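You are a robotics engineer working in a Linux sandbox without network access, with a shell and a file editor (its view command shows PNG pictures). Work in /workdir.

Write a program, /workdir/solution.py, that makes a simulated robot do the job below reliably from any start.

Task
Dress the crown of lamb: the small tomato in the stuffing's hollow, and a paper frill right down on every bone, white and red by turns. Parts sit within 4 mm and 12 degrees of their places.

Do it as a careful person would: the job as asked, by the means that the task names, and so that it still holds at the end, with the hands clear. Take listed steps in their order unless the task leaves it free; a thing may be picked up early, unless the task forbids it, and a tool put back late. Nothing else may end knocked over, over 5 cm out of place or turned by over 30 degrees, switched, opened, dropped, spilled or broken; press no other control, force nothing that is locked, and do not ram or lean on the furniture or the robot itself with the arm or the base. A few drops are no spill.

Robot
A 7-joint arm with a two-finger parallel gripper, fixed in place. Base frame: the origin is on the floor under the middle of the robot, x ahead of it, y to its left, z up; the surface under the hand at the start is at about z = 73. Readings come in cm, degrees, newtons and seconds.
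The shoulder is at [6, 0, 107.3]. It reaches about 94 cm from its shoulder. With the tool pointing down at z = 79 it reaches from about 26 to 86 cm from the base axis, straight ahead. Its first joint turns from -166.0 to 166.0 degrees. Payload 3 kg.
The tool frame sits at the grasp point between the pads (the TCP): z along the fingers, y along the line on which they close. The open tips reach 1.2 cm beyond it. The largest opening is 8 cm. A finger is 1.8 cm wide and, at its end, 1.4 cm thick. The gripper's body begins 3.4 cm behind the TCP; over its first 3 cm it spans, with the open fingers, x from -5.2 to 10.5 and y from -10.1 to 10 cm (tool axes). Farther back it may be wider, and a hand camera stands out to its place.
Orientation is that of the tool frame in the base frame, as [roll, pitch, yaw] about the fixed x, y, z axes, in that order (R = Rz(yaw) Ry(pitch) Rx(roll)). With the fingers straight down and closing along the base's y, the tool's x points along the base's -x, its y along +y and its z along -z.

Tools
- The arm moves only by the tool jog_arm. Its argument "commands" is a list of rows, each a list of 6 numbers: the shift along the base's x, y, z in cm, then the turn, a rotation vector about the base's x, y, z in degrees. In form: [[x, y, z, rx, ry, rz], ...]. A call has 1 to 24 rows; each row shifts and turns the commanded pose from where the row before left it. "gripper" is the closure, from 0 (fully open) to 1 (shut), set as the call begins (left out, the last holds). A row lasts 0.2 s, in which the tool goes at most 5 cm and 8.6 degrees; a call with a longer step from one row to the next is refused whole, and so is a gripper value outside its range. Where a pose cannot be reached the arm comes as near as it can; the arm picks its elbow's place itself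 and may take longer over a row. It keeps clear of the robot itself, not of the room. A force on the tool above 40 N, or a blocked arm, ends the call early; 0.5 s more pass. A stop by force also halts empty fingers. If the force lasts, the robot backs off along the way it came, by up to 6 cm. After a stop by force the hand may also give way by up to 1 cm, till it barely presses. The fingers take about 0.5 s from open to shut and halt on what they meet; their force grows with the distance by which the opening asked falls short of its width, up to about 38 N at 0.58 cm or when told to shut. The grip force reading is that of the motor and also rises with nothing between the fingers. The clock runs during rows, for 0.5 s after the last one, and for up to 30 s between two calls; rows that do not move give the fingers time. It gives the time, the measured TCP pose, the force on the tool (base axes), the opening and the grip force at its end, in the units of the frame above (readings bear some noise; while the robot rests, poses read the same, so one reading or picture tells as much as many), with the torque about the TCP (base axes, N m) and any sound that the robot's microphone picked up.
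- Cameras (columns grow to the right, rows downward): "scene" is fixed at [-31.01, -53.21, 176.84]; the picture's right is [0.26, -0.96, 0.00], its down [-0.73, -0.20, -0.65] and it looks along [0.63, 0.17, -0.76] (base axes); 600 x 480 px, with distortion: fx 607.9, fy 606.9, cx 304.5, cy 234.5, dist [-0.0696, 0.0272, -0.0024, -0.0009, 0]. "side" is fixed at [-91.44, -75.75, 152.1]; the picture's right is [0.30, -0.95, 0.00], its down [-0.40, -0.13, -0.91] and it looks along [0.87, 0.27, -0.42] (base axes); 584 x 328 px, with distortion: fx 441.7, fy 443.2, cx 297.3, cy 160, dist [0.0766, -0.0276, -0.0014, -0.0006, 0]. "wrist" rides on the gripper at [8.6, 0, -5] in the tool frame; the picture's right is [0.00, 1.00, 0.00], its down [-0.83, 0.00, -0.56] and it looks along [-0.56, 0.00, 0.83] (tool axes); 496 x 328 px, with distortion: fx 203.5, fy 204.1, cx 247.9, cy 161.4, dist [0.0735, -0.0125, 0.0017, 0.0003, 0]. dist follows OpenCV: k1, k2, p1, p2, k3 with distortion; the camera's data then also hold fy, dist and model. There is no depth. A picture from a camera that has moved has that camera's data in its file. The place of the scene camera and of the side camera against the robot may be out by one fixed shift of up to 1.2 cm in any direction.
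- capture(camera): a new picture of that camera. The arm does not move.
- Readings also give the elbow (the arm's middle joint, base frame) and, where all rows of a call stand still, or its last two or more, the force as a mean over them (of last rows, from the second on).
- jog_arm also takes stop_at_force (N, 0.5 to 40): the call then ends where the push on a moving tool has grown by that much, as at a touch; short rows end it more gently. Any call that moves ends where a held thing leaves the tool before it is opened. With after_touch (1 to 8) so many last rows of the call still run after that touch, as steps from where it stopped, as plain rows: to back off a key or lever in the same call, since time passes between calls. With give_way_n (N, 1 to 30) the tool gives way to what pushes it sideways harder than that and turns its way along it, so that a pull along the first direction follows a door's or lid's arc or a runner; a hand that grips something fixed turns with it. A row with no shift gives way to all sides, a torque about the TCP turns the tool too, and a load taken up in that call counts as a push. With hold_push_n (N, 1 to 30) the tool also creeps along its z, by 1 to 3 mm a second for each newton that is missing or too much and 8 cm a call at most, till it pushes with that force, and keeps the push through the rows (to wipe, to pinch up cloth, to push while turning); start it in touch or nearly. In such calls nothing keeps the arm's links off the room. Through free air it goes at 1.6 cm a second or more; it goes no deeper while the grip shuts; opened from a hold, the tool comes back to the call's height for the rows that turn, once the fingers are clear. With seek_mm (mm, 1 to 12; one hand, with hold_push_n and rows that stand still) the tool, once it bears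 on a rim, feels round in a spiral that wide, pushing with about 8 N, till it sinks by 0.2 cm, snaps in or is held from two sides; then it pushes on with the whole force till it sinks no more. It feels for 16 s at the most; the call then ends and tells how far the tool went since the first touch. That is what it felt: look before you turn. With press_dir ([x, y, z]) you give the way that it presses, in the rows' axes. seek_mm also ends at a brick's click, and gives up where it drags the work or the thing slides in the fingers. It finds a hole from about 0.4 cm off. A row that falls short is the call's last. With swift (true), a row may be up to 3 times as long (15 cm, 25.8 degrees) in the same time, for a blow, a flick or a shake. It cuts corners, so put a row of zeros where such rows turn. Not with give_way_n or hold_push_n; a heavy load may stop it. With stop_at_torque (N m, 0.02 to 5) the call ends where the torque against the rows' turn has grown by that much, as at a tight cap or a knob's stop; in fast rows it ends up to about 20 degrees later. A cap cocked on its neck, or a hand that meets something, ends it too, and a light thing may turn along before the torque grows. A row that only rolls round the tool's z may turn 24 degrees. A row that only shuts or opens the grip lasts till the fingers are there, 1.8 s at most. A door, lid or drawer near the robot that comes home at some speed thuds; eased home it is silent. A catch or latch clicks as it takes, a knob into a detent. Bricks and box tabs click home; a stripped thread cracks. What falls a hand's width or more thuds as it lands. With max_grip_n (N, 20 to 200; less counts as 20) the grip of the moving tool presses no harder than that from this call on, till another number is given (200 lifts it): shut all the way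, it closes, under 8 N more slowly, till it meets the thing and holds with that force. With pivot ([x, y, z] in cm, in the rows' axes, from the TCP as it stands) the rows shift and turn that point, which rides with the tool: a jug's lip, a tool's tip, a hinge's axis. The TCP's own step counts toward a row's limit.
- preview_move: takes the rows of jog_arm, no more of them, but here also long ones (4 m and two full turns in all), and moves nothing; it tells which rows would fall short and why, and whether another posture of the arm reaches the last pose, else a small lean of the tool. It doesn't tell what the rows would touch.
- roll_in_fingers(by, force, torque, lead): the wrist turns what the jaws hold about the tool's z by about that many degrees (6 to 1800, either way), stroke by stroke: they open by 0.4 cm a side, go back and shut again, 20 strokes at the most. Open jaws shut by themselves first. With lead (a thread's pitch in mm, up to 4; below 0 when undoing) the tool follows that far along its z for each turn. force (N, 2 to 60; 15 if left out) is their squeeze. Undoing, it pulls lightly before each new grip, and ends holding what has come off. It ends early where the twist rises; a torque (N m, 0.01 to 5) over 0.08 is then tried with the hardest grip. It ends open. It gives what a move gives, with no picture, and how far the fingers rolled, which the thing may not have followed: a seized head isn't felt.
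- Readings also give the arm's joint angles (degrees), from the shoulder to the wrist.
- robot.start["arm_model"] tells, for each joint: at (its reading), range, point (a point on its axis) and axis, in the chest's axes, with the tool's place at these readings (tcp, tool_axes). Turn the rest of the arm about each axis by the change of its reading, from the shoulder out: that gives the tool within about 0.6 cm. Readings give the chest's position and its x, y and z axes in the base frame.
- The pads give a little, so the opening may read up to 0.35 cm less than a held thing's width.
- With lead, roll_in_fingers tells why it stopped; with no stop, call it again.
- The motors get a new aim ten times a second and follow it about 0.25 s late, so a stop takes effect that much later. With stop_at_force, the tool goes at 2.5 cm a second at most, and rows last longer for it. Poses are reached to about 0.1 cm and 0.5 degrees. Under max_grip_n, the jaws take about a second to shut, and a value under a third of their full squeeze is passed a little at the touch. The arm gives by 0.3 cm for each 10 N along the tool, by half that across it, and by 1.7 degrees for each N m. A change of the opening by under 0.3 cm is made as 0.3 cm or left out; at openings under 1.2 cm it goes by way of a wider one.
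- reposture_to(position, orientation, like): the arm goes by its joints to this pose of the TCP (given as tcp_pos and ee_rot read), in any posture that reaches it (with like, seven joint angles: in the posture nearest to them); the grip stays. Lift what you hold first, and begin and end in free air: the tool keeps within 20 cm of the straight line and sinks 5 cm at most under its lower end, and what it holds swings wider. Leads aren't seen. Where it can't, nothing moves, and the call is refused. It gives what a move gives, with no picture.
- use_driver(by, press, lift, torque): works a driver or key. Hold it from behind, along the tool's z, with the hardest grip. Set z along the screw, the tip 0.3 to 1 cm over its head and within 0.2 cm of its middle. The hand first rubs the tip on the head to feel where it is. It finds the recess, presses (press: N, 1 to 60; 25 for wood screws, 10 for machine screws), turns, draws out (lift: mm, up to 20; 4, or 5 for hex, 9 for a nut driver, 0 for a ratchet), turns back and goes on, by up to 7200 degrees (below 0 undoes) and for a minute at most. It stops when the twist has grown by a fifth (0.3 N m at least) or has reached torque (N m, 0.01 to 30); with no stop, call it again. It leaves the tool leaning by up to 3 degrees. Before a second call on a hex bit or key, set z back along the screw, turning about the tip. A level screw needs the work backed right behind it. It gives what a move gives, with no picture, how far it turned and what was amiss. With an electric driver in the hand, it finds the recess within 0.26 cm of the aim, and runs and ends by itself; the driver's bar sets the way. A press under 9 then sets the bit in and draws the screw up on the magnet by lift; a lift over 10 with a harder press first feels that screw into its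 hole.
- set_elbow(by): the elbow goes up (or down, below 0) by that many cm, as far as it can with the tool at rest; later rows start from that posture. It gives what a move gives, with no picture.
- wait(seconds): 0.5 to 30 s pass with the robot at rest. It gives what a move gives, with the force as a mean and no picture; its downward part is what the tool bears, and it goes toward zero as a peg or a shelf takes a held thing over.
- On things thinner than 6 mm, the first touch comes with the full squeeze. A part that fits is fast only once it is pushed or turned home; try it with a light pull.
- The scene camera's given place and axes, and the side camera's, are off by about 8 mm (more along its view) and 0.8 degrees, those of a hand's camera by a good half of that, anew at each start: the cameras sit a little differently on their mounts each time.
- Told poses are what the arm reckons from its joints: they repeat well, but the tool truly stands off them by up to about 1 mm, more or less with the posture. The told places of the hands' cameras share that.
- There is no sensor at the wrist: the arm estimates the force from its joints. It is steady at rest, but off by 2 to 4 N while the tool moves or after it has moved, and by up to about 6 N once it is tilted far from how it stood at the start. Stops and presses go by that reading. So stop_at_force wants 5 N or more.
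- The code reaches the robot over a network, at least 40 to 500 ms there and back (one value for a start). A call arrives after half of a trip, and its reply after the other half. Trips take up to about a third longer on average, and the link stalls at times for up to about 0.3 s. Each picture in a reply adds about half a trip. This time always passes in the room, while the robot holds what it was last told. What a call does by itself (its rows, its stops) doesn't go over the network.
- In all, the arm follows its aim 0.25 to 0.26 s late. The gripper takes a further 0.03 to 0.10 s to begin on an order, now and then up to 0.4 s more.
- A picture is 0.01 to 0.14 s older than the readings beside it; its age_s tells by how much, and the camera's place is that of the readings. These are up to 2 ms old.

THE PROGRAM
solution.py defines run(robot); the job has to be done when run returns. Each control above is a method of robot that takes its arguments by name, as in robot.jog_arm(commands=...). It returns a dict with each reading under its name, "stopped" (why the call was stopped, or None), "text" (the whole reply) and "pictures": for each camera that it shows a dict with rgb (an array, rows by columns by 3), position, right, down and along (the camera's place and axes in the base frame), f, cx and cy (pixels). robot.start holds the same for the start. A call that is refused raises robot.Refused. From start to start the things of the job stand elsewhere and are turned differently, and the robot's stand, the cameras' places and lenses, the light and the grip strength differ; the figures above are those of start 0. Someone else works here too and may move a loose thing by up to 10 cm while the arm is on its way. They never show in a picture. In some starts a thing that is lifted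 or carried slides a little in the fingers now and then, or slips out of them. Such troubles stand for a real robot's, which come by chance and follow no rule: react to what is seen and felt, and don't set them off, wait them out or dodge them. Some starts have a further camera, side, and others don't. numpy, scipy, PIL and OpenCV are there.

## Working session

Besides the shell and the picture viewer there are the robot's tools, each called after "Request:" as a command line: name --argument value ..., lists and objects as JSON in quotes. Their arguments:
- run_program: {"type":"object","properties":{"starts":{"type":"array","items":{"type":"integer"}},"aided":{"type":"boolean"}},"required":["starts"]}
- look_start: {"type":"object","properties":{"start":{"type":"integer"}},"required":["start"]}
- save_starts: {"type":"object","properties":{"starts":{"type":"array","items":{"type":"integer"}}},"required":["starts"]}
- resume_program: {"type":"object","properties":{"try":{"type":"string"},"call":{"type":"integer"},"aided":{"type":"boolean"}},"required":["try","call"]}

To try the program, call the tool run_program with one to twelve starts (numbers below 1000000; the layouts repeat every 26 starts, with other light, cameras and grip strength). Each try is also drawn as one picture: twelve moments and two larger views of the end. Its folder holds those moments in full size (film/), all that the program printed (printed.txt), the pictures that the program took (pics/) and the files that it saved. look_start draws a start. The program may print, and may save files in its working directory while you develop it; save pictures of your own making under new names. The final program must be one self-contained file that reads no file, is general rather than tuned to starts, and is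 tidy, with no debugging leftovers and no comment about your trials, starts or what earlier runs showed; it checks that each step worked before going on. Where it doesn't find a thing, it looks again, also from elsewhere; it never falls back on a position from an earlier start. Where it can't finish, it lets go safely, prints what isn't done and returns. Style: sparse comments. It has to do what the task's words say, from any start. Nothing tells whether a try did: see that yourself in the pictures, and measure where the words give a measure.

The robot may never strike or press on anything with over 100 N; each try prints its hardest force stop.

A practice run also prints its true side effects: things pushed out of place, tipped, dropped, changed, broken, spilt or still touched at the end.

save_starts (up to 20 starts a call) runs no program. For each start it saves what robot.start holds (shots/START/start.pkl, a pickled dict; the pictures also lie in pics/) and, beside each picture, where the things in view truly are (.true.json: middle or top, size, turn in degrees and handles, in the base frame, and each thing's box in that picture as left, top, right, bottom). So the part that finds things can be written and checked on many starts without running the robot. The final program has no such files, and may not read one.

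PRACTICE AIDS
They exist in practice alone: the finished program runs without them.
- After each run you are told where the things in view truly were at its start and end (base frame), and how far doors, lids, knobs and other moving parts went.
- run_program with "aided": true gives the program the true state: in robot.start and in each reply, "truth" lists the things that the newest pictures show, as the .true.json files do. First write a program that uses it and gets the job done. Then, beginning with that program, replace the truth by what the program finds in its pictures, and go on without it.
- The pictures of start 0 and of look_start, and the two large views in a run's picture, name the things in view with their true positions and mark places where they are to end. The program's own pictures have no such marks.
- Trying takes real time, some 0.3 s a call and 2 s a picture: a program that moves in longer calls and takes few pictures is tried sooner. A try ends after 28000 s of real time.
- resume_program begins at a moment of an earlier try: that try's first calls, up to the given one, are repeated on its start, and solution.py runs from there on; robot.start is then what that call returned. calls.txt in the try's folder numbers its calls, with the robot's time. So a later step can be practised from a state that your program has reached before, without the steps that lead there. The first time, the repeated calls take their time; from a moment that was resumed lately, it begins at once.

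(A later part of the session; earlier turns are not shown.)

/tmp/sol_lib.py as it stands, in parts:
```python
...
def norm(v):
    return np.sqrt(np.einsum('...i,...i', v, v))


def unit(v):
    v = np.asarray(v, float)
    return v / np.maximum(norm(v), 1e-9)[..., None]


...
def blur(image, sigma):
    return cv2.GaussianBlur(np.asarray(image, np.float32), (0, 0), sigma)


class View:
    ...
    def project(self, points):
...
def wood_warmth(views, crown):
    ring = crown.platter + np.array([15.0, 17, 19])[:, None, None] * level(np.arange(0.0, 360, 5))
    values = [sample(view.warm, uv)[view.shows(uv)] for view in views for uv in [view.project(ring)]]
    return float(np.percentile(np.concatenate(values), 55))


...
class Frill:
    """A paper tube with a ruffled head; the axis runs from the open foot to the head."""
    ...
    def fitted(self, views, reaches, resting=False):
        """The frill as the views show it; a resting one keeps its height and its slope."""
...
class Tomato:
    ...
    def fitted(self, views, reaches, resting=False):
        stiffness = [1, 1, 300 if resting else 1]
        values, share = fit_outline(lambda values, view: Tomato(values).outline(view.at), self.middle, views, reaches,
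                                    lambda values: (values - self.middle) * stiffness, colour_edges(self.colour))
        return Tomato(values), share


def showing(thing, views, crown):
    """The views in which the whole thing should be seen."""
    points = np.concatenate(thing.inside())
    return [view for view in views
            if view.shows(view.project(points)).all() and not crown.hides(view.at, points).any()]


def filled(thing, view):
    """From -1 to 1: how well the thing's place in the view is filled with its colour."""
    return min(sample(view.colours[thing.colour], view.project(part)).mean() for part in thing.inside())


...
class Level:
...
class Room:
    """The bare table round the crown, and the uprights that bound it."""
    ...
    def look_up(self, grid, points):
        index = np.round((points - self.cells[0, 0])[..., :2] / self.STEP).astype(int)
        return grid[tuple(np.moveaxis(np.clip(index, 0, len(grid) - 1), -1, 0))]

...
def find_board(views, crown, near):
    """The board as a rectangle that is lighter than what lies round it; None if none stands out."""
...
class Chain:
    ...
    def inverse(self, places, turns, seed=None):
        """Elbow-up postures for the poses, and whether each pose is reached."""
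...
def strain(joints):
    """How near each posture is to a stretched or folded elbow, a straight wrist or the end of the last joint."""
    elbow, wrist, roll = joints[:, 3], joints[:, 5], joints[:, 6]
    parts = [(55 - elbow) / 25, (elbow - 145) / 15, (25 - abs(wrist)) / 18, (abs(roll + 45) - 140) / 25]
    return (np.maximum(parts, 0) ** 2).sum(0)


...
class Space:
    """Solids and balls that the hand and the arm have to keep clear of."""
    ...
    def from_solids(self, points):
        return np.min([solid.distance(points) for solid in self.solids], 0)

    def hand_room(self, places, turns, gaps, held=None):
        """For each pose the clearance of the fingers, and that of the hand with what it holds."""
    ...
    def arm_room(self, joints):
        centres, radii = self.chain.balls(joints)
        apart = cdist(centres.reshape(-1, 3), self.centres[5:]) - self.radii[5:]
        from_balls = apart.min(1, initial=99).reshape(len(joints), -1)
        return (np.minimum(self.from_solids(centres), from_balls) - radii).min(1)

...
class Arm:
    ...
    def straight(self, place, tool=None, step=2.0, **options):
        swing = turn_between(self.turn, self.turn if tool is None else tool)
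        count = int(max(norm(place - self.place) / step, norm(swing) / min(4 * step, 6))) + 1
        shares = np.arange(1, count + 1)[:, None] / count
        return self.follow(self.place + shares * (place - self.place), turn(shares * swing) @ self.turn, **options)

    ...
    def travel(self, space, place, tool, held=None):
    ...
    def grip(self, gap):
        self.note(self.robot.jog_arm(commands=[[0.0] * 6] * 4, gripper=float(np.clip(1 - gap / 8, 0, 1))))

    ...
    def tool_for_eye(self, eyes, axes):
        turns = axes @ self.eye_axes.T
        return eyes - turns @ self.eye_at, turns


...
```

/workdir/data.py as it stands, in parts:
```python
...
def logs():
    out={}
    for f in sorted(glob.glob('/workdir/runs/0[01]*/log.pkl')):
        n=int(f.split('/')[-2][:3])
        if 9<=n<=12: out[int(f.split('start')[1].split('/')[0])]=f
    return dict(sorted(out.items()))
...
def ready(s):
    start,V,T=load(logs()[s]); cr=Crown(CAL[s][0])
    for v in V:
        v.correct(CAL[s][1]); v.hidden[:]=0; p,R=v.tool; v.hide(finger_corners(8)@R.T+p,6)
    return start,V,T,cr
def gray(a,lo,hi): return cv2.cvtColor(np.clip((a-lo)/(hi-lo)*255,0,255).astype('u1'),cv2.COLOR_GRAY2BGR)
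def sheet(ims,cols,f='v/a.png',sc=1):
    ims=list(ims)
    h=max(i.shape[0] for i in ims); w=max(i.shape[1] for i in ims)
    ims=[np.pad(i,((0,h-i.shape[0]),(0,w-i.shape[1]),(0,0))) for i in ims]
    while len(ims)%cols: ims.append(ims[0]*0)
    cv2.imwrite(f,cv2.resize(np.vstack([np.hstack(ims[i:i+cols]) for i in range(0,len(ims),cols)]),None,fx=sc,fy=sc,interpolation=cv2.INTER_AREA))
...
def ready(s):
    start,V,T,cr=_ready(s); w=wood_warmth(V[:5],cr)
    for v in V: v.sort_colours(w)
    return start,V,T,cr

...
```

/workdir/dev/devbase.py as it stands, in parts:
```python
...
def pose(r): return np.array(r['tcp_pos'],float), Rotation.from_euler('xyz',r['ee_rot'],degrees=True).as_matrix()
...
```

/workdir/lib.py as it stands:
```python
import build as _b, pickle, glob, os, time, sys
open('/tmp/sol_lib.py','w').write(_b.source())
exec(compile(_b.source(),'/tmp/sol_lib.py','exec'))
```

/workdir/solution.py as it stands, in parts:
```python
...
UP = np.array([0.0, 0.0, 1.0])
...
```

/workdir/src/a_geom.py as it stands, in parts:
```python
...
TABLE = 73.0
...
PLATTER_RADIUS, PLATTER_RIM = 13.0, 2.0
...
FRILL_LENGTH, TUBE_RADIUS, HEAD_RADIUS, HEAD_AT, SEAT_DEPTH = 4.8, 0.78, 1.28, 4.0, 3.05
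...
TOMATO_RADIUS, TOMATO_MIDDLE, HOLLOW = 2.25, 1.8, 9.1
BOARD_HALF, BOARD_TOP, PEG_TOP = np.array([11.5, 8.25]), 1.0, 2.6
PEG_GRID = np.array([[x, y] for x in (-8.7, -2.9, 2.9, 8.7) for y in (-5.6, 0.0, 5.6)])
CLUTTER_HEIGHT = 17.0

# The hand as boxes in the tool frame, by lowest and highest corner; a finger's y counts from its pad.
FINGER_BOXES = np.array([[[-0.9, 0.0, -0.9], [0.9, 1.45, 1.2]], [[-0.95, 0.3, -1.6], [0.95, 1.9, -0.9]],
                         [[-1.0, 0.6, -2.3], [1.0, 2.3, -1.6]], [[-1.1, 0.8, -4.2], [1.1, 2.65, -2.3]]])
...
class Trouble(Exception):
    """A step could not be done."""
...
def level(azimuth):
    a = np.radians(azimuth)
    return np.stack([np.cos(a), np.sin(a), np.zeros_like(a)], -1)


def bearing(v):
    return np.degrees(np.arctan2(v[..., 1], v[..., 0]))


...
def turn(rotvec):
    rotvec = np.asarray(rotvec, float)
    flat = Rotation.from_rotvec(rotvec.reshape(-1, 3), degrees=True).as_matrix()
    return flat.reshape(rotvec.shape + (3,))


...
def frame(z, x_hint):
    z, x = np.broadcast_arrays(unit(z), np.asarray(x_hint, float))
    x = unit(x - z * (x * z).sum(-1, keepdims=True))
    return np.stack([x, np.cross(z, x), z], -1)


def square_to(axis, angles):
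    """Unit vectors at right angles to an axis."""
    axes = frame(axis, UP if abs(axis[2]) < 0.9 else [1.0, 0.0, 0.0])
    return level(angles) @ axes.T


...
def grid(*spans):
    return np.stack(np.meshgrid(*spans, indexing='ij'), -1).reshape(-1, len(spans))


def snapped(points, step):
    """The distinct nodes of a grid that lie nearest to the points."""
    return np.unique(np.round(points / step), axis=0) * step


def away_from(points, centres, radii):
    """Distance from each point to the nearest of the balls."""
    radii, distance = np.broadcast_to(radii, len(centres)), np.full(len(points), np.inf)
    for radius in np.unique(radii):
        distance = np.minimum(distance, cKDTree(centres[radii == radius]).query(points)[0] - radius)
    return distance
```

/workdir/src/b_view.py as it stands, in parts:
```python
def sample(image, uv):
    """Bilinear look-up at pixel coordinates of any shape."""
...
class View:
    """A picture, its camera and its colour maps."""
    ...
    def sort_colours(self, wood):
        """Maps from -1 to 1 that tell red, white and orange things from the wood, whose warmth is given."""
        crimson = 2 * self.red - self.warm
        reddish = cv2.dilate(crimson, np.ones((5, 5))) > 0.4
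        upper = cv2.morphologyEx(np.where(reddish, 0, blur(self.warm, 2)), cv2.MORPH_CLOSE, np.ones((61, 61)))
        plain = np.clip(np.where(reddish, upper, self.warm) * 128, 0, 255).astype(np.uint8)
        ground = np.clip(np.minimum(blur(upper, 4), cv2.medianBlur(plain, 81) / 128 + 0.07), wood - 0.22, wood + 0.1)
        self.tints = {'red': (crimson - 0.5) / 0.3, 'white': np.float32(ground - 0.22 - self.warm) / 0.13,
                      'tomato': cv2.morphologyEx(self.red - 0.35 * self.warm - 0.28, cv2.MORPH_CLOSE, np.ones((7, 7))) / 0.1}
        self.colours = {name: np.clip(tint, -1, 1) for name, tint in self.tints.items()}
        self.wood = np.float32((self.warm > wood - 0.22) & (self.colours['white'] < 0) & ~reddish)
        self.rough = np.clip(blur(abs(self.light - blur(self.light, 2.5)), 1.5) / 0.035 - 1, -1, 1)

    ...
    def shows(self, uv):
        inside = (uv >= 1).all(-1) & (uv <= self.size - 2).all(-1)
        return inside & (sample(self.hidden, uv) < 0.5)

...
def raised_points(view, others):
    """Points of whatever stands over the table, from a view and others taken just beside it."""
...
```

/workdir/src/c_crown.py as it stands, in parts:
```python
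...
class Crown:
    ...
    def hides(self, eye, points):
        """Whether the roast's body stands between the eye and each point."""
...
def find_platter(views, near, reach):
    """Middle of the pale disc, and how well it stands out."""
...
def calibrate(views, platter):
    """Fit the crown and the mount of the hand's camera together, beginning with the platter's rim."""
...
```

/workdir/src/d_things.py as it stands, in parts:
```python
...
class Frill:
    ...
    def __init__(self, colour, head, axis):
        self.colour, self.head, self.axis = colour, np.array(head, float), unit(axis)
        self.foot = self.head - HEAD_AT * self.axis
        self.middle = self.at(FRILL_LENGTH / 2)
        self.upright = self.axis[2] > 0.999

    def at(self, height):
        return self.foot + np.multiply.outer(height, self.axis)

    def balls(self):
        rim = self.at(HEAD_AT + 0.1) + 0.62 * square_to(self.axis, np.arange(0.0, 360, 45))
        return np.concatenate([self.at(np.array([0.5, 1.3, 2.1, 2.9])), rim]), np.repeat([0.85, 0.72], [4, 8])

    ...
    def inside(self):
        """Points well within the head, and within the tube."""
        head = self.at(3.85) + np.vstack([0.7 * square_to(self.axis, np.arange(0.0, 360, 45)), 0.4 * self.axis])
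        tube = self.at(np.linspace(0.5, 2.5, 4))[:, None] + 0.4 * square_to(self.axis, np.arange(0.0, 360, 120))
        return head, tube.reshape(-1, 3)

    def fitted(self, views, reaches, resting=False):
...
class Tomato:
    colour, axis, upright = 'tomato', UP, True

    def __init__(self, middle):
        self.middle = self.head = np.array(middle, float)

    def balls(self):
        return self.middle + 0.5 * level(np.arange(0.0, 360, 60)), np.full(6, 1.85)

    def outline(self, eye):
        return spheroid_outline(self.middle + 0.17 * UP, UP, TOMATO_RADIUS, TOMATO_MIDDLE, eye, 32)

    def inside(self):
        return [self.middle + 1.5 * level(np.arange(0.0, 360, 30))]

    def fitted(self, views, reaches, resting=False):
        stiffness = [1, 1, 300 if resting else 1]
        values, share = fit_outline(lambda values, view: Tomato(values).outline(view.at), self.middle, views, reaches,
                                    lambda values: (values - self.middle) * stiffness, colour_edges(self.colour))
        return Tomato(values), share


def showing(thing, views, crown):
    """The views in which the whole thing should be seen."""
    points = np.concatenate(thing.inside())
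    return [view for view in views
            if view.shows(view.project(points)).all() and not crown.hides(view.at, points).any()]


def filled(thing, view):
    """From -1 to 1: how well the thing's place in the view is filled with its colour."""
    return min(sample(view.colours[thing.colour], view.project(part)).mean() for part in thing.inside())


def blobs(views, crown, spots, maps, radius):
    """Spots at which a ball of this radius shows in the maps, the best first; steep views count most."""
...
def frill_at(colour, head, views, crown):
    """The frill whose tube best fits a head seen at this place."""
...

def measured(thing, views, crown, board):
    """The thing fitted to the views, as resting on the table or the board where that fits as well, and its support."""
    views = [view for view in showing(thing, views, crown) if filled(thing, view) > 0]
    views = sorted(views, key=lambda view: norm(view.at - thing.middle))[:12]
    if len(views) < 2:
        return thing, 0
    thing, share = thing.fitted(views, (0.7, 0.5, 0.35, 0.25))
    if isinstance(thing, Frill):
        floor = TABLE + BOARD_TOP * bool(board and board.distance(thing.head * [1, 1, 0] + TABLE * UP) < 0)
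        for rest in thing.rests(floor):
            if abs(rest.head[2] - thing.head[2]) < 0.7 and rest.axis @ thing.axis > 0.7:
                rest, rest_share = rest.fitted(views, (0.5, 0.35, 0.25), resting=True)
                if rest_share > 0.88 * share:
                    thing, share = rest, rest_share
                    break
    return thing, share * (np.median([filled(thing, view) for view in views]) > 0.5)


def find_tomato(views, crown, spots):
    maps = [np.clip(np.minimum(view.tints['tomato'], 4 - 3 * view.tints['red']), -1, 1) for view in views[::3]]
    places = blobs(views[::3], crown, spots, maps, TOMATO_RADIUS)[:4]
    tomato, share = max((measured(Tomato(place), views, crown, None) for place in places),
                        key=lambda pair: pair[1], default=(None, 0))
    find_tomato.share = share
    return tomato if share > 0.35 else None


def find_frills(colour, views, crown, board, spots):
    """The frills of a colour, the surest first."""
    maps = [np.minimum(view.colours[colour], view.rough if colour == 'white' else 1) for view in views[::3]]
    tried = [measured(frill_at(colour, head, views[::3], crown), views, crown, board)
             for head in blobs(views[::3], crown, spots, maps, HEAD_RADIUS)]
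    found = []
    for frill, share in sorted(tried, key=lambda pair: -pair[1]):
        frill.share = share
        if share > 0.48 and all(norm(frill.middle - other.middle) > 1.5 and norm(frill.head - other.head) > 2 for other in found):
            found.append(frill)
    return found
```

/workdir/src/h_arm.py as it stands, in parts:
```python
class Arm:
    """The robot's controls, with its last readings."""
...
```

View /workdir/v/a.png

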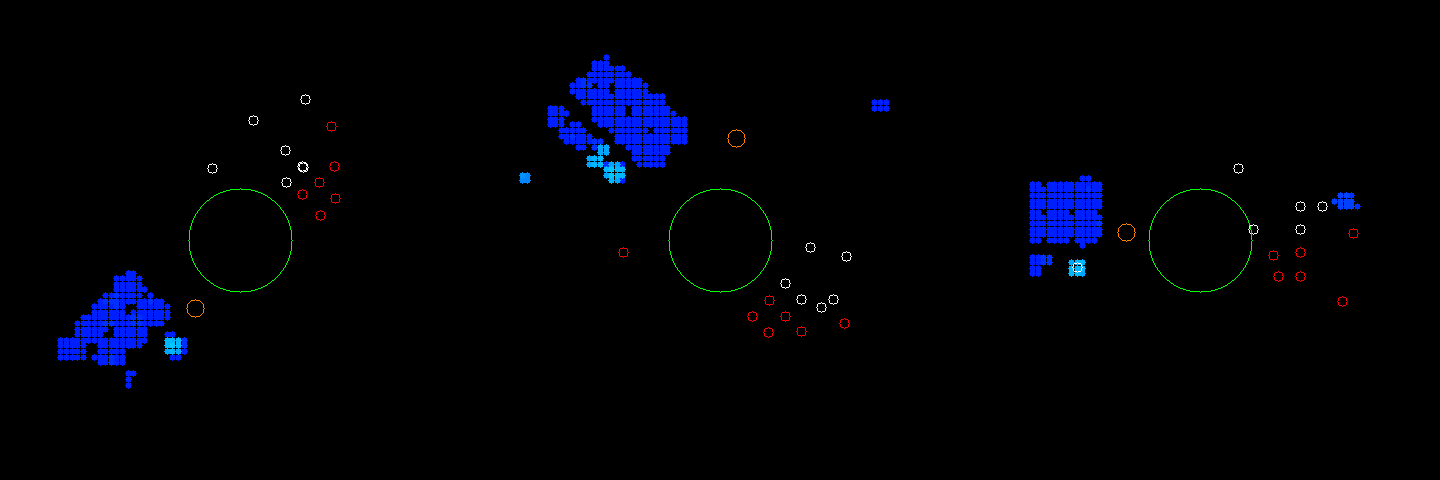

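```bash
cd /workdir && cat > t_white.py <<'E'
from data import *
def alt(v,wood,k,sig):
    crimson=2*v.red-v.warm; reddish=cv2.dilate(crimson,np.ones((5,5)))>0.4
    m=np.float32((v.warm>wood-0.25)&(v.warm<wood+0.3)&~reddish); m=cv2.erode(m,np.ones((5,5)))
    g=(blur(m*v.warm,sig)+0.002*wood)/(blur(m,sig)+0.002)
    v.tints['white']=np.float32(g-k-v.warm)/0.13; v.colours['white']=np.clip(v.tints['white'],-1,1)
R={}
for s in logs():
    start,V,T,cr=ready(s); w=wood_warmth(V[:5],cr); c=[t for t in T if 'lamb' in t['name']][0]; off=np.r_[cr.middle[:2]-c['centre'][:2],0]
    F=[Frill('white',np.add(t['centre'],[0,0,1.6])+off,UP) for t in T if t['name']=='paper frill' and not t['tilt']]
    F=[f for f in F if np.mean([filled(Frill('red',f.head,UP),v) for v in showing(f,V,cr)] or [1])<0]
    for name,a in (('old',None),('k.2',(.2,10)),('k.24',(.24,10)),('k.24s20',(.24,20))):
        if a:
            for v in V: alt(v,w,*a)
        for f in F:
            for v in showing(f,V,cr):
                if unit(v.at-f.head)[2]>.8 and norm(v.at-f.head)<36:
                    g,sh=f.fitted([v],(.5,.35,.25),resting=True); R.setdefault(name,[]).append([filled(f,v),sh,norm(g.head-f.head)])
for k,a in R.items():
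    a=np.array(a); print(k,len(a),'fill',np.percentile(a[:,0],[2,5,10,50]).round(2),'share',np.percentile(a[:,1],[2,5,10,50]).round(2),'err',np.percentile(a[:,2],[50,90,98]).round(2))
E
python3 t_white.py
```

```text
old 477 fill [0.19 0.4  0.63 1.  ] share [0.23 0.29 0.38 0.55] err [0.08 0.16 0.21]
k.2 477 fill [0.   0.28 0.57 1.  ] share [0.23 0.29 0.37 0.57] err [0.08 0.16 0.21]
k.24 477 fill [-0.24  0.08  0.35  0.99] share [0.22 0.26 0.35 0.56] err [0.09 0.16 0.22]
k.24s20 477 fill [-0.14  0.16  0.4   1.  ] share [0.22 0.29 0.35 0.56] err [0.09 0.16 0.22]
```

```bash
cd /workdir && python3 - <<'E'
s=open('t_white.py').read()
s=s.replace("(('old',None),('k.2',(.2,10)),('k.24',(.24,10)),('k.24s20',(.24,20)))","(('old',None),('k.16',(.16,20)),('k.19',(.19,25)),('glob',(.22,200)))")
s=s.replace("R.setdefault(name,[]).append([filled(f,v),sh,norm(g.head-f.head)])","R.setdefault(name,[]).append([filled(f,v),sh,norm(g.head-f.head)]); name=='k.19' and filled(f,v)<.3 and I.append(np.vstack([cut(v.rgb[...,::-1].copy(),v.project(f.middle)),cut(gray(v.colours['white'],-1,1),v.project(f.middle)),cut(gray(v.warm,0,.8),v.project(f.middle))]))")
s=s.replace("R={}","R={};I=[];cut=lambda a,uv:cv2.resize(cv2.getRectSubPix(a,(70,70),tuple(map(float,uv))),None,fx=2,fy=2)")
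s+="sheet(I[:22],11)\n"
open('t_white.py','w').write(s)
E
python3 t_white.py
```

```text
old 477 fill [0.19 0.4  0.63 1.  ] share [0.23 0.29 0.38 0.55] err [0.08 0.16 0.21]
k.16 477 fill [0.3  0.57 0.76 1.  ] share [0.23 0.27 0.36 0.54] err [0.08 0.16 0.21]
k.19 477 fill [0.16 0.44 0.66 1.  ] share [0.23 0.29 0.38 0.55] err [0.08 0.16 0.21]
glob 477 fill [0.48 0.63 0.78 1.  ] share [0.18 0.25 0.33 0.52] err [0.09 0.16 0.2 ]
```

View /workdir/v/a.png

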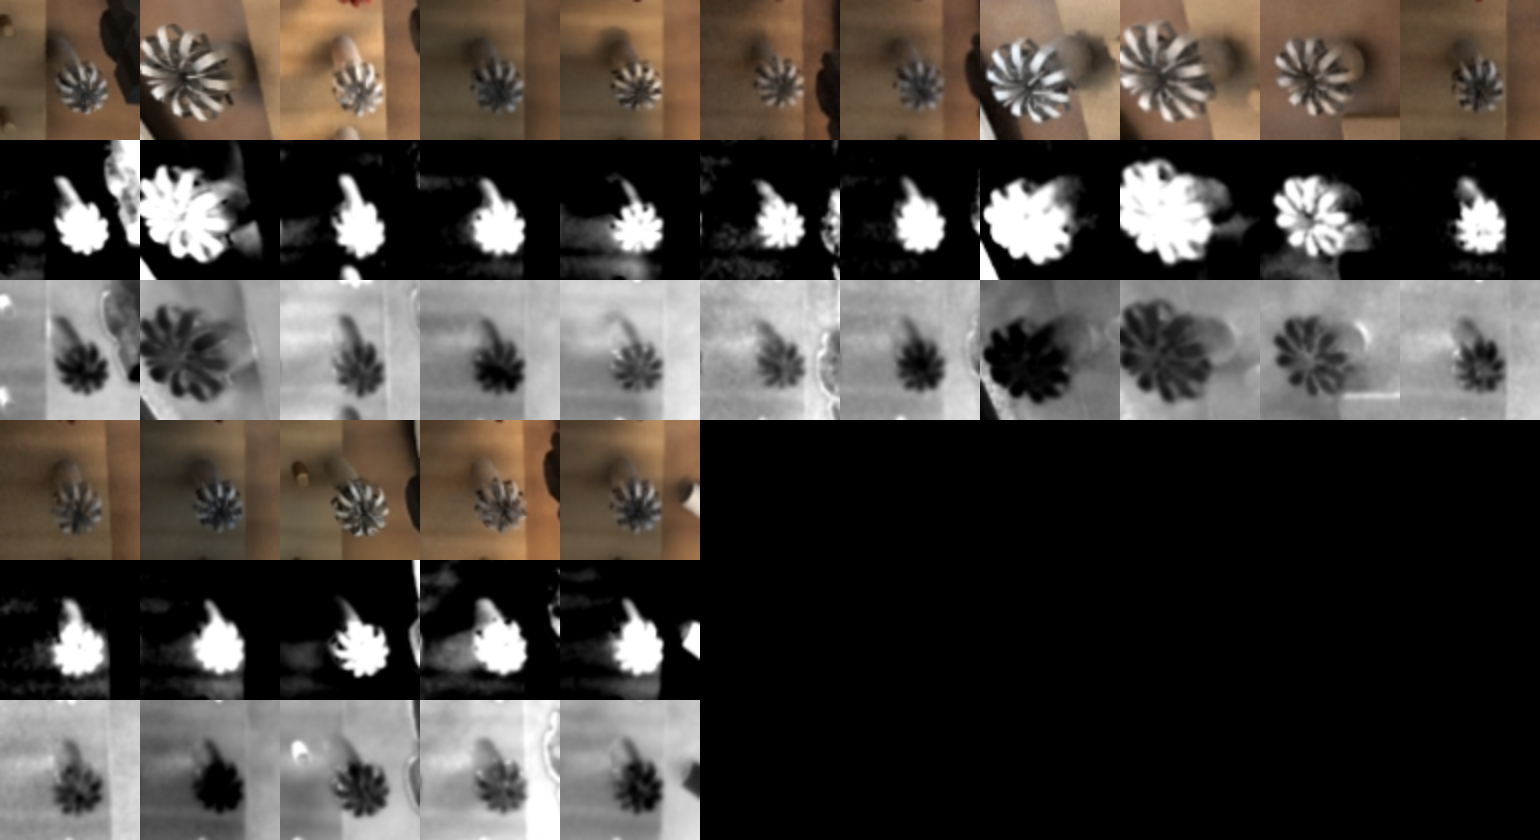

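```bash
cd /workdir && python3 - <<'E'
s=open('src/b_view.py').read()
old=s[s.index("        upper = cv2.morphologyEx(np.where(reddish"):s.index("        self.colours = {name")]
new='''        plain = cv2.erode(np.float32((abs(self.warm - wood) < 0.27) & ~reddish), np.ones((5, 5)))
        ground = (blur(plain * self.warm, 20) + 0.002 * wood) / (blur(plain, 20) + 0.002)
        orange = cv2.morphologyEx(self.red - 0.35 * self.warm, cv2.MORPH_CLOSE, np.ones((7, 7)))
        self.tints = {'red': (crimson - 0.5) / 0.3, 'white': (ground - 0.17 - self.warm) / 0.13,
                      'tomato': (orange - 0.28) / 0.1}
'''
s=s.replace(old,new)
open('src/b_view.py','w').write(s)

s=open('src/d_things.py').read()
s=s.replace('''        """Points well within the head, and within the tube."""
        head = self.at(3.85) + np.vstack([0.7 * square_to(self.axis, np.arange(0.0, 360, 45)), 0.4 * self.axis])
        tube = self.at(np.linspace(0.5, 2.5, 4))[:, None] + 0.4 * square_to(self.axis, np.arange(0.0, 360, 120))
        return head, tube.reshape(-1, 3)
''','''        """Points well within the head and the tube."""
        head = self.at(3.85) + 0.7 * square_to(self.axis, np.arange(0.0, 360, 36))
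        return np.concatenate([head, self.at(np.linspace(0.6, 2.8, 5))])
''')
s=s.replace("return [self.middle + 1.5 * level(np.arange(0.0, 360, 30))]","return self.middle + 1.5 * level(np.arange(0.0, 360, 30))")
s=s.replace("    points = np.concatenate(thing.inside())\n","    points = thing.inside()\n")
s=s.replace("return min(sample(view.colours[thing.colour], view.project(part)).mean() for part in thing.inside())","return sample(view.colours[thing.colour], view.project(thing.inside())).mean()")
old=s[s.index("def measured("):]
new='''def measured(thing, views, crown, board):
    """The thing fitted to the views, as resting on the table or the board where that fits as well, and its support."""
    views = [view for view in showing(thing, views, crown) if filled(thing, view) > 0]
    views = sorted(views, key=lambda view: norm(view.at - thing.middle))[:12]
    if len(views) < 2:
        return thing, 0
    thing, share = thing.fitted(views, (0.7, 0.5, 0.35, 0.25))
    if isinstance(thing, Frill):
        floor = TABLE + BOARD_TOP * bool(board and board.distance(thing.head * [1, 1, 0] + TABLE * UP) < 0)
        for rest in thing.rests(floor):
            if abs(rest.head[2] - thing.head[2]) < 0.6 and rest.axis @ thing.axis > 0.7:
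                rest, rest_share = rest.fitted(views, (0.5, 0.35, 0.25), resting=True)
                if rest_share > 0.88 * share:
                    thing, share = rest, rest_share
                    break
    rays = unit([view.at - thing.middle for view in views])
    thing.sure = thing.upright and share > 0.5 and (rays @ rays.T).min() < np.cos(np.radians(18))
    return thing, share * (np.median([filled(thing, view) for view in views]) > 0.5)


def overlap(frill, others):
    return any(away_from(frill.at(np.array([1.0, 2.5, 4.0])), *other.balls()).min() < 0.1 for other in others)


def find_things(colour, mains, views, crown, board, spots):
    """The things of a colour with their support, the best first; the main views are searched, all are fitted to."""
    if colour == 'tomato':
        maps = [np.clip(np.minimum(view.tints['tomato'], 4 - 3 * view.tints['red']), -1, 1) for view in mains]
        found = [measured(Tomato(place), views, crown, board)
                 for place in blobs(mains, crown, spots, maps, TOMATO_RADIUS)[:3]]
    else:
        maps = [np.minimum(view.colours[colour], view.rough if colour == 'white' else 1) for view in mains]
        found = []
        for head in blobs(mains, crown, spots, maps, HEAD_RADIUS):
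            if not any(norm(head - frill.middle) < 2.4 and frill.sure for frill, _ in found):
                found.append(measured(frill_at(colour, head, mains, crown), views, crown, board))
    return sorted((pair for pair in found if pair[1] > 0.2), key=lambda pair: -pair[1])
'''
s=s.replace(old,new)
s=s.replace("        self.upright = self.axis[2] > 0.999\n","        self.upright, self.sure = self.axis[2] > 0.999, False\n")
s=s.replace("colour, axis, upright = 'tomato', UP, True","colour, axis, upright, sure = 'tomato', UP, True, False")
s=s.replace("""    def balls(self):
        return self.middle + 0.5 * level""","""    def at(self, height):
        return self.middle + np.multiply.outer(height - HEAD_AT / 2, UP) / 2

    def balls(self):
        return self.middle + 0.5 * level""") if False else s
s=s.replace("""def overlap(frill, others):
    return any(away_from(frill.at(np.array([1.0, 2.5, 4.0])), *other.balls()).min() < 0.1 for other in others)
""","""def overlap(thing, others):
    return any(away_from(thing.balls()[0], *other.balls()).min() < 0.1 for other in others)
""")
open('src/d_things.py','w').write(s)
E
cat > src/i_scene.py <<'E'


class Scene:
    """What is known of the table, and the looking that keeps it up to date."""

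    def __init__(self, arm):
        self.arm, self.chain = arm, arm.chain
        self.crown = self.room = self.board = self.wood = self.clutter = self.tomato = None
        self.loose, self.seated = [], {}

    def space(self, without=None):
        solids = [Level(TABLE + CLUTTER_HEIGHT if self.clutter is None else TABLE)]
        solids += (self.room.uprights if self.room else []) + [thing for thing in (self.crown, self.board) if thing]
        things = [self.crown, self.board, self.tomato, *self.loose, *self.seated.values()]
        balls = [thing.balls() for thing in things if thing and thing is not without]
        return Space(self.chain, solids, balls + ([] if self.clutter is None else [self.clutter]))

    def wanted(self, colour):
        """How many things of a colour are not yet in place."""
        if colour == 'tomato':
            return int(self.tomato is None)
        return 6 - sum(frill.colour == colour for frill in self.seated.values())

    def lying(self, colour):
        return [thing for thing in self.loose if thing.colour == colour]

    def missing(self, colour):
        return self.wanted(colour) > len(self.lying(colour))

    def look(self):
        view = self.arm.look()
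        if self.wood:
            view.sort_colours(self.wood)
        return view

    def spot_crown(self):
        """Rough place of the crown; the hand is turned aside for another look if need be."""
        arm = self.arm
        views = [View(picture) for picture in arm.robot.start['pictures'].values()]
        place, tool = arm.place, arm.turn
        for swing in (-15, 15, -30, None):
            spot, score = max(map(spot_crown, views), key=lambda found: found[1])
            if score > 0.5:
                return spot
            if swing is not None:
                arm.travel(self.space(), turn(swing * UP) @ place + 8 * UP, turn(swing * UP) @ tool)
                views = [arm.look('scene'), arm.look()]
        raise Trouble('the crown was not found')

    def find_crown(self):
        """Look at the crown from all round: where it stands, and what is on it."""
        arm, spot = self.arm, self.crown.platter if self.crown else self.spot_crown()
        heading = bearing(spot - self.chain.shoulder)
        arm.travel(self.space(), spot + 32 * UP, frame(-UP, -level(heading)))
        views = [self.look()]
        spot, _ = find_platter(views, spot, 12 if self.crown else 8)
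        for extra in (0, 35):
            for yaw, lean in ((-90, 0.15), (-20, -0.2), (20, 0.15), (90, 0.15), (165, 0.0)):
                ahead = level(heading + yaw + extra)
                arm.travel(self.space(), spot + 24 * UP, frame(lean * ahead - UP, -ahead))
                views.append(self.look())
            spot, _ = find_platter(views, spot, 3)
            crown, mount, share = calibrate(views, spot)
            note('crown', crown.values.round(2), mount.round(2), round(share, 2))
            if share > 0.6 or self.crown:
                break
        else:
            raise Trouble('the bones were not found')
        if self.room is None:
            self.crown = crown
            arm.mount, self.wood = mount, wood_warmth(views, crown)
            for view in views:
                view.sort_colours(self.wood)
            self.room = Room(views, crown, self.chain.shoulder)

    def stations(self, targets, distance, elevations):
        """Reachable and free poses from which the hand's camera looks at one of the targets."""
        index, azimuth, elevation, roll = grid(np.arange(len(targets)), np.arange(0.0, 360, 45), elevations,
                                               np.arange(0.0, 360, 45)).T
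        back = np.cos(np.radians(elevation))[:, None] * level(azimuth) + np.outer(np.sin(np.radians(elevation)), UP)
        eyes, axes = targets[index.astype(int)] + distance * back, frame(-back, level(roll))
        places, turns = self.arm.tool_for_eye(eyes, axes)
        good = np.flatnonzero(turns[:, 2, 2] < -0.65)
        joints, reached = self.chain.inverse(places[good], turns[good])
        usable = reached & (strain(joints) < 1) & (self.space().room(joints, self.arm.gap) > 2)
        return eyes[good[usable]], axes[good[usable]], joints[usable]

    def effort(self, joints):
        return 0.006 * abs(joints - self.arm.joints).max(1) + strain(joints)

    def look_from(self, eye, axes):
        self.arm.travel(self.space(), *self.arm.tool_for_eye(eye, axes))
        return self.look()

    def look_beside(self, view):
        """Two more pictures, from a step to the side and a step up or down in the picture."""
        arm, space, others = self.arm, self.space(), []
        place, tool = arm.place, arm.turn
        for side in unit(view.axes.T[:2] * [1, 1, 0]):
            places = place + np.outer([2.5, -2.5], side)
            joints, reached = self.chain.inverse(places, np.array([tool, tool]), arm.joints)
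            arm.straight(places[np.argmax(np.minimum(space.room(joints, arm.gap), 3) + 3 * reached - strain(joints))])
            others.append(self.look())
        return others

    def covers(self, eye, axes, points):
        """Whether a camera at this pose would show each point well."""
        local = (points - eye) @ axes
        x, y = (local[:, :2] / np.maximum(local[:, 2:], 0.1)).T
        inside = (abs(x) < 0.9) & (y > -0.6) & ((y < 0.15) | ((y < 0.6) & (abs(x) < 0.15)))
        return inside & (unit(eye - points)[:, 2] > 0.75) & ~self.crown.hides(eye, points)

    def table_spots(self, step):
        """Places on the table, within the arm's reach, at which a thing may lie."""
        span = np.arange(-46, 46.1, step)
        spots = self.crown.platter + grid(span, span, [0.0])
        radius = norm(spots - self.crown.platter)
        open_table = ndi.binary_dilation(self.room.bare, iterations=6)
        good = (radius > 9) & ((radius < 15) | (radius < 48) & self.room.look_up(open_table, spots))
        good &= norm((spots - self.chain.shoulder)[:, :2]) < 93
        for upright in self.room.uprights:
            good &= upright.distance(spots) > 0
        return spots[good]

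    def tour(self):
        """Pictures of the table, each from where most is to be seen that the earlier ones left out."""
        cells = self.table_spots(3) + 3 * UP
        need = np.exp(-norm(cells - self.crown.middle) / 40)
        eyes, axes, joints = self.stations(self.table_spots(11.5), 32, [68.0, 86.0])
        cover = np.array([self.covers(eye, tool, cells) for eye, tool in zip(eyes, axes)]).reshape(-1, len(cells))
        unused = np.ones(len(eyes), bool)
        while unused.any():
            best = np.argmax(np.where(unused, cover @ need / need.sum() - 0.05 * self.effort(joints), -9))
            need, unused = need * np.where(cover[best], 0.3, 1), unused & (norm(eyes - eyes[best]) > 8)
            yield self.look_from(eyes[best], axes[best])

    def find_loose(self):
        """Find the things that are not yet in place, and what else stands about."""
        mains, views, points, examined = [], [], np.zeros((0, 3)), []
        self.arm.grip(8)
        for view in self.tour():
            others = self.look_beside(view)
            mains, views = mains + [view], views + [view, *others]
            points = np.concatenate([points, raised_points(view, others)])
            if len(mains) not in (8, 12, 16):
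                continue
            self.loose = [thing for thing in self.loose if len(mains) > 8]
            guesses = self.take_stock(mains, views, points)
            self.map_clutter(views, points)
            for guess in guesses:
                fresh = all(norm(guess.head - head) > 2 for head in examined)
                if fresh and len(examined) < len(mains) and self.missing(guess.colour) and not overlap(guess, self.loose):
                    examined.append(guess.head)
                    self.examine(guess)
            self.map_clutter(views, points)
            if len(mains) == 16 or not any(map(self.missing, COLOURS)):
                return

    def open_spots(self, spots):
        """Those of the spots at which the middle of a loose thing could be."""
        crown, height = self.crown, spots[:, 2] - TABLE
        spots = spots[(height > 0.9) & ((height < 6.5) | (height < 14) & (norm((spots - crown.middle)[:, :2]) < 7))]
        for solid in (crown, *self.room.uprights):
            spots = spots[solid.distance(spots) > 0.3]
        for thing in filter(None, (crown, self.tomato, *self.seated.values(), *self.loose)):
            spots = spots[away_from(spots, *thing.balls()) > 0.6]
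        return spots

    def take_stock(self, mains, views, points):
        """Note the things that the views leave no doubt of, and give the doubtful ones."""
        spots = snapped((snapped(points, 1.0)[:, None] + grid(*[np.arange(-1, 1.1, 0.5)] * 3)).reshape(-1, 3), 0.5)
        spots = self.open_spots(spots)
        heads = blobs(mains, self.crown, spots, [view.colours['red'] for view in mains], HEAD_RADIUS)
        near = self.board.middle if self.board else np.median(heads or [self.crown.middle], 0)
        self.board, guesses = find_board(mains, self.crown, near), []
        for colour in filter(self.missing, COLOURS):
            for thing, share in find_things(colour, mains, views, self.crown, self.board, self.open_spots(spots)):
                if thing.sure and self.missing(colour) and not overlap(thing, self.loose):
                    self.loose.append(thing)
                else:
                    guesses.append(thing)
                note('  ', colour, thing.middle.round(1), thing.axis.round(2), round(share, 2), thing.sure)
        return guesses

    def examine(self, guess):
        """Look at a doubtful thing from near by and from three sides, and note it if it is one."""
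        for distance in (19, 24, 30):
            eyes, axes, joints = self.stations(guess.middle[None], distance, [55.0, 68.0, 82.0])
            free = np.array([not self.crown.hides(eye, guess.inside()).any() for eye in eyes], bool)
            rays = unit(eyes - guess.middle)
            if free.any() and (rays[free] @ rays[free].T).min() < 0.85:
                break
        else:
            return
        views, apart = [], np.where(free, 0.6, -9)
        for _ in range(3):
            best = np.argmax(apart + 0.3 * rays[:, 2] - 0.15 * self.effort(joints))
            views.append(self.look_from(eyes[best], axes[best]))
            apart = np.minimum(apart, norm(rays - rays[best]))
        spots = self.open_spots(guess.head + grid(*[np.arange(-3.2, 3.3, 0.4)] * 3))
        for thing, share in find_things(guess.colour, views, views, self.crown, self.board, spots)[:1]:
            note('  examined', thing.colour, thing.middle.round(1), thing.axis.round(2), round(share, 2))
            if share > 0.35 and not overlap(thing, self.loose):
                self.loose.append(thing)

    def map_clutter(self, views, points):
        """Columns of balls under the raised points that no known thing accounts for."""
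        crown = self.crown
        points = points[(norm((points - crown.platter)[:, :2]) > PLATTER_RADIUS + 1.5) & (points[:, 2] > TABLE + 0.8)]
        for thing in self.loose:
            points = points[away_from(points, *thing.balls()) > 1.8]
        for solid in filter(None, [self.board, *self.room.uprights]):
            points = points[solid.distance(points) > 2.8]
        wooden = seen = 0
        for view in views:
            uv = view.project(points)
            shown = view.shows(uv) & ~crown.hides(view.at, points)
            wooden, seen = wooden + shown * sample(view.wood, uv), seen + shown
        points = points[(wooden < 0.6 * seen) | (points[:, 2] < TABLE + 2.2)]
        points = points[cKDTree(points).query_ball_point(points, 1.5, return_length=True) > 15]
        columns = snapped((snapped(points, 1.4)[:, None] - np.outer(np.arange(0, 21, 1.4), UP)).reshape(-1, 3), 1.4)
        columns = columns[columns[:, 2] > TABLE]
        self.clutter = columns, np.full(len(columns), 0.9)

    def free_spot(self, without):
        """A place on bare wood, in easy reach and well clear of everything, to put a thing down."""
        space, spots = self.space(without), self.table_spots(2)
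        spots = spots[self.room.look_up(ndi.binary_erosion(self.room.bare, iterations=8), spots)]
        if not len(spots):
            raise Trouble('there is no free place on the table')
        clear = np.minimum(away_from(spots + 2 * UP, space.centres, space.radii), space.from_solids(spots + 15 * UP))
        if self.board:
            clear = np.minimum(clear, self.board.distance(spots))
        reach = norm((spots - self.chain.shoulder)[:, :2])
        return spots[np.argmax(np.minimum(clear, 12) - 0.3 * abs(reach - 52))]
E
cat > src/j_plan.py <<'E'


class Grip:
    """A way to hold a thing: its axes and the place of its head in the tool frame, and the openings of the fingers."""

    def __init__(self, axes, head, shut, taking, leaving, cost):
        self.axes, self.head, self.cost = axes, head, cost
        self.shut, self.taking, self.leaving = shut, taking, leaving

    def held(self, thing, place, tool):
        """The thing as it sits in a hand at this pose."""
        return thing.put(place + tool @ self.head, tool @ self.axes[:, 2])

    def box(self, thing):
        centres, radii = self.held(thing, np.zeros(3), np.eye(3)).balls()
        return np.array([(centres - radii[:, None]).min(0), (centres + radii[:, None]).max(0)])


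def side_grip(angle, beyond, below_head, shut, taking, leaving, cost):
    """Pads on two sides, with the fingers at an angle to the thing's axis and the thing beyond the pads' middle."""
    axis = turn([0, -angle, 0]) @ -UP
    return Grip(frame(axis, [0, 1, 0]), beyond * UP + below_head * axis, shut, taking, leaving,
                cost + 0.4 * (angle / 45) ** 2)


def end_grip(skew, lean):
    """A lying frill pinched from end to end."""
    lying = Frill('white', np.zeros(3), UP).rests(-HEAD_RADIUS)[1]
    closing = level(skew)
    tool = turn(lean * closing) @ frame(-UP, np.cross(UP, closing))
    centres, radii = lying.balls()
    span = centres @ closing
    ends = [centres[np.argmin(span - radii)] - 0.75 * closing, centres[np.argmax(span + radii)] + 0.7 * closing]
    place = (ends[0] + ends[1]) / 2 * [1, 1, 0] + (1.2 * np.cos(np.radians(lean)) + 0.9 * abs(np.sin(np.radians(lean))) - 1.0) * UP
    width = (ends[1] - ends[0]) @ closing
    return Grip(tool.T @ frame(lying.axis, UP), tool.T @ -place, width - 0.45, width + 1.2, width + 1.2, 1.5 + abs(skew % 180 - 90) / -90 + 1)


ANGLES = [sign * angle for angle in (10, 20, 30, 37.5, 45, 52.5, 60, 75, 90) for sign in (1, -1)]
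TOMATO_GRIPS = [side_grip(angle, beyond, 0, 4.3, 6.5, 5.5, 0) for angle in (0, -15, 15, -30, 30) for beyond in (0.5, 0.8)]
FRILL_GRIPS = [side_grip(angle, beyond, 0, 2.22, 4.0, 3.6, beyond / 4) for angle in [0, *ANGLES] for beyond in (0, 0.6)]
FRILL_GRIPS += [side_grip(angle, 0.6, 2.0, 1.38, 3.8, 3.6, 0.4) for angle in ANGLES if abs(angle) > 40]
END_GRIPS = [end_grip(skew + half, lean) for skew in (0, -15, 15, -30, 30) for half in (0, 180) for lean in (0, -20, 20, -35, 35)]


class Options:
    """For each grip the best pose of the hand that holds a thing at its place and can leave along a straight way."""

    def __init__(self, space, thing, grips, way, taking):
        self.thing, self.way = thing, way
        spins = np.arange(0.0, 360, 7.5)
        index = np.repeat(np.arange(len(grips)), len(spins))
        turns = (frame(thing.axis, square_to(thing.axis, spins)) @ np.array([[grip.axes.T] for grip in grips])).reshape(-1, 3, 3)
        places = thing.head - np.einsum('nij,nj->ni', turns, np.array([grip.head for grip in grips])[index])
        gaps = np.array([grip.taking if taking else grip.leaving for grip in grips])[index]
        costs = np.where(turns[:, 2, 2] < -0.4, 0.1 * (1 + turns[:, 2, 2]), np.inf)
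        fingers, hand = np.full((2, len(places)), space.FAR)
        for distance in (0, 1.2, 3, LIFT):
            live = np.flatnonzero(np.isfinite(costs))
            if len(live):
                room = space.hand_room(places[live] + distance * way, turns[live], gaps[live])
                fingers[live], hand[live] = np.minimum([fingers[live], hand[live]], room)
                costs[(fingers < 0.08) | (hand < 0.3)] = np.inf
        costs += 1.5 * shortfall(fingers, 0.9) + 2 * shortfall(hand, 1.8)
        rank = np.argsort(np.argsort(costs.reshape(len(grips), -1), 1), 1).ravel()
        joints = np.zeros((len(places), 7))
        for distance in (0, LIFT):
            live = np.flatnonzero(np.isfinite(costs))
            if len(live):
                joints[live], reached = space.chain.inverse(places[live] + distance * way, turns[live],
                                                            joints[live] if distance else None)
                room = space.arm_room(joints[live])
                costs[live] += np.where(reached & (room > 0.8), shortfall(room, 4) + strain(joints[live]) / 2, np.inf)
        best = costs.reshape(len(grips), -1).argmin(1) + len(spins) * np.arange(len(grips))
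        self.costs, self.places, self.turns = costs[best], places[best], turns[best]


def shortfall(room, ample):
    return np.maximum(1 - room / ample, 0) ** 2


class Move:
    """A thing taken from one place to another with one grip."""

    def __init__(self, source, target, grips, bone=None, extra=0.0):
        costs = source.costs + target.costs + [grip.cost for grip in grips]
        best = np.argmin(costs)
        self.cost, self.grip, self.bone = costs[best] + extra, grips[best], bone
        self.thing, self.goal, self.way = source.thing, target.thing, target.way
        self.taken, self.left = ((options.places[best], options.turns[best]) for options in (source, target))


def plan_tomato(scene):
    tomato = scene.lying('tomato')[0]
    space = scene.space(tomato)
    return Move(Options(space, tomato, TOMATO_GRIPS, UP, True),
                Options(space, Tomato(scene.crown.hollow + 0.2 * UP), TOMATO_GRIPS, UP, False), TOMATO_GRIPS)


def open_bones(scene, colour):
    """The bare bones on which a frill of this colour would keep the colours by turns."""
    return [bone for bone in range(12) if bone not in scene.seated
            and all(((bone - other) % 2 == 0) == (frill.colour == colour) for other, frill in scene.seated.items())]


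def rest_options(scene, thing, grips):
    """Ways to leave a thing at a free place, each with the cost of what would remain to be done."""
    spot, space = scene.free_spot(thing), scene.space(thing)
    if thing.colour == 'tomato':
        return [(Options(space, Tomato(spot + (TOMATO_MIDDLE + 0.2) * UP), grips, UP, False), 0)]
    heading = bearing(spot - scene.chain.shoulder)
    rests = [Frill(thing.colour, spot, level(heading + yaw)).rests(TABLE + 0.15) for yaw in (90, -90, 180, 0)]
    return [(Options(space, rest, grips, UP, False), extra)
            for rest, extra in [(rests[0][0], 2.0)] + [(lying, 4.5) for _, lying in rests]]


def plan_frill(scene, colour, frills):
    """The easiest move of the best pairing of frills and bones; a frill that no bone suits goes to a free place first."""
    crown, bones = scene.crown, open_bones(scene, colour)
    sources = [Options(scene.space(frill), frill, FRILL_GRIPS, UP, True) for frill in frills]
    targets = [Options(scene.space(), crown.frill(bone, colour), FRILL_GRIPS, crown.axes[bone], False) for bone in bones]
    moves = np.array([[Move(source, target, FRILL_GRIPS, bone) for bone, target in zip(bones, targets)]
                      for source in sources])
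    costs = np.array([[min(move.cost, 6) for move in row] for row in moves])
    best = min(moves[linear_sum_assignment(costs)], key=lambda move: move.cost)
    if best.cost < 2.5:
        return best
    options = list(moves.ravel())
    for source, row in zip(sources, moves):
        frill = source.thing
        if norm((frill.middle - scene.free_spot(frill))[:2]) < 6 and frill.upright:
            continue
        grips = FRILL_GRIPS + (END_GRIPS if abs(frill.axis[2]) < 0.4 else [])
        source = Options(scene.space(frill), frill, grips, UP, True)
        options += [Move(source, target, grips, None, extra) for target, extra in rest_options(scene, frill, grips)]
    return min(options, key=lambda move: move.cost)
E
python3 - <<'E'
s=open('/workdir/src/a_geom.py').read()
s=s.replace("CLUTTER_HEIGHT = 17.0\n","CLUTTER_HEIGHT = 17.0\nCOLOURS = ('tomato', 'white', 'red')\nLIFT = 7.0\n")
s+='''

def note(*words):
    pass
'''
open('/workdir/src/a_geom.py','w').write(s)
s=open('/workdir/src/d_things.py').read()
s=s.replace('''    def at(self, height):
        return self.foot''','''    def put(self, head, axis):
        return Frill(self.colour, head, axis)

    def at(self, height):
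        return self.foot''')
s=s.replace('''    def balls(self):
        return self.middle + 0.5 * level''','''    def put(self, middle, _axis):
        return Tomato(middle)

    def balls(self):
        return self.middle + 0.5 * level''')
open('/workdir/src/d_things.py','w').write(s)
s=open('/workdir/src/c_crown.py').read()
s=s.replace('''    def balls(self):
        bones =''','''    def frill(self, bone, colour):
        """A frill as it sits right down on a bone."""
        return Frill(colour, self.seats[bone] + HEAD_AT * self.axes[bone], self.axes[bone])

    def balls(self):
        bones =''')
open('/workdir/src/c_crown.py','w').write(s)
E
cat > t_plan.py <<'E'
from data import *
import lay
class Fake:
    def __init__(s,start): s.start=start
def model(s):
    f=f'/workdir/models/{s}.pkl'
    start,V,T,cr=ready(s); sc=Scene(Arm(Fake(start))); sc.crown=cr; sc.room=Room(V[:5],cr,sc.chain.shoulder)
    c=[t for t in T if 'lamb' in t['name']][0]; off=np.r_[cr.middle[:2]-c['centre'][:2],0]; X=level(c['yaw']+90.); Y=np.cross(UP,X); sc.M=np.array([X,Y,UP])
    F=[t for t in T if t['name']=='paper frill']; sc.board=find_board(V,cr,np.median([t['centre'] for t in F],0))
    for t in F:
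        m=np.add(t['centre'],off); U=[v for v in V if v.shows(v.project(m)) and not cr.hides(v.at,m)]
        col='red' if np.median([sample(v.colours['red'],v.project(m)) for v in U])>0 else 'white'
        if not t['tilt']: fr=Frill(col,m+1.6*UP,UP)
        else:
            k=np.radians(t['tilt']); fr=max((Frill(col,m+1.6*a,a) for a in np.sin(k)*level(np.arange(0.,360,3))+np.cos(k)*UP),key=lambda f:sum(sample(blur(v.colours[col],2),v.project(f.inside())).mean() for v in U))
            g,sh=measured(fr,V,cr,sc.board); fr=g if sh>.3 else fr
        sc.loose.append(fr)
    sc.loose.append(Tomato(np.add([t for t in T if 'tomato' in t['name']][0]['centre'],off)))
    P=np.concatenate([grid(np.arange(-16,1.,1.4),np.arange(-50,-25,1.4),[.5,2.]),grid([6.3,7.5,8.7],[-28.8,-30,-31.2,-37,-38,-39.2],np.arange(1,16.5,1.4))])
    sc.clutter=cr.middle+P@sc.M,np.full(len(P),.9)
    return sc
def tell(sc,m):
    g=m.grip; a=np.degrees(np.arctan2(g.axes[0,2],-g.axes[2,2])); tilt=lambda R:np.degrees(np.arccos(-R[2,2]))
    kind='end' if g in END_GRIPS else 'tube' if g.shut<2 else 'head'
    return f"[{m.thing.colour[0]} {(sc.M@(m.thing.middle-sc.crown.middle))[:2].round(0)} {kind} a{a:.0f} t{tilt(m.taken[1]):.0f}/{tilt(m.left[1]):.0f} ->{m.bone if m.bone is not None else 'stand' if m.goal.upright else 'lay'} c{m.cost:.1f}]"
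if __name__=='__main__':
  for s in [int(a) for a in sys.argv[1:]] or logs():
    sc=model(s); t0=time.time(); o=[]
    m=plan_tomato(sc); o.append(tell(sc,m)); sc.loose.remove(m.thing); sc.tomato=m.goal
    for col in ('white','red'):
        for k in range(14):
            if not sc.lying(col) or not sc.wanted(col): break
            m=plan_frill(sc,col,sc.lying(col))
            if m.cost>.9: o.append(tell(sc,m))
            if not np.isfinite(m.cost): break
            sc.loose.remove(m.thing)
            if m.bone is None: sc.loose.append(m.goal.rests(TABLE)[int(not m.goal.upright)])
            else: sc.seated[m.bone]=m.goal
    print(s,len(sc.seated),'%.0fs'%(time.time()-t0),' '.join(o),flush=True)
E
python3 t_plan.py 0 12 23
```

```text
0 11 54s [t [-19. -12.] head a0 t0/0 ->stand c1.5] [r [14. 35.] head a0 t0/16 ->3 cinf]
12 10 58s [t [-13. -19.] head a0 t0/0 ->stand c1.4] [w [ 1. 16.] tube a-90 t7/7 ->lay c8.7] [w [-25.  29.] head a-90 t7/7 ->lay c6.7] [w [-25.  29.] head a-90 t7/7 ->lay c6.7] [w [-25.  29.] head a-90 t7/7 ->lay c6.7] [w [-25.  29.] head a-90 t7/7 ->lay c6.7] [w [-25.  29.] head a-90 t7/7 ->lay c6.7] [w [-25.  29.] head a-90 t7/7 ->lay c6.7] [w [-25.  29.] head a-90 t7/7 ->lay c6.7] [w [-25.  29.] head a-90 t7/7 ->lay c6.7] [r [10. 40.] head a0 t83/16 ->7 cinf]
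23 11 47s [t [ -2. -18.] head a0 t0/0 ->stand c1.2] [w [-2. 15.] tube a-53 t6/30 ->lay c7.8] [w [-31. -37.] head a-45 t38/47 ->7 c1.4] [r [-2. 38.] head a-38 t38/44 ->6 c1.6] [r [16. 36.] head a0 t0/16 ->4 cinf]
```

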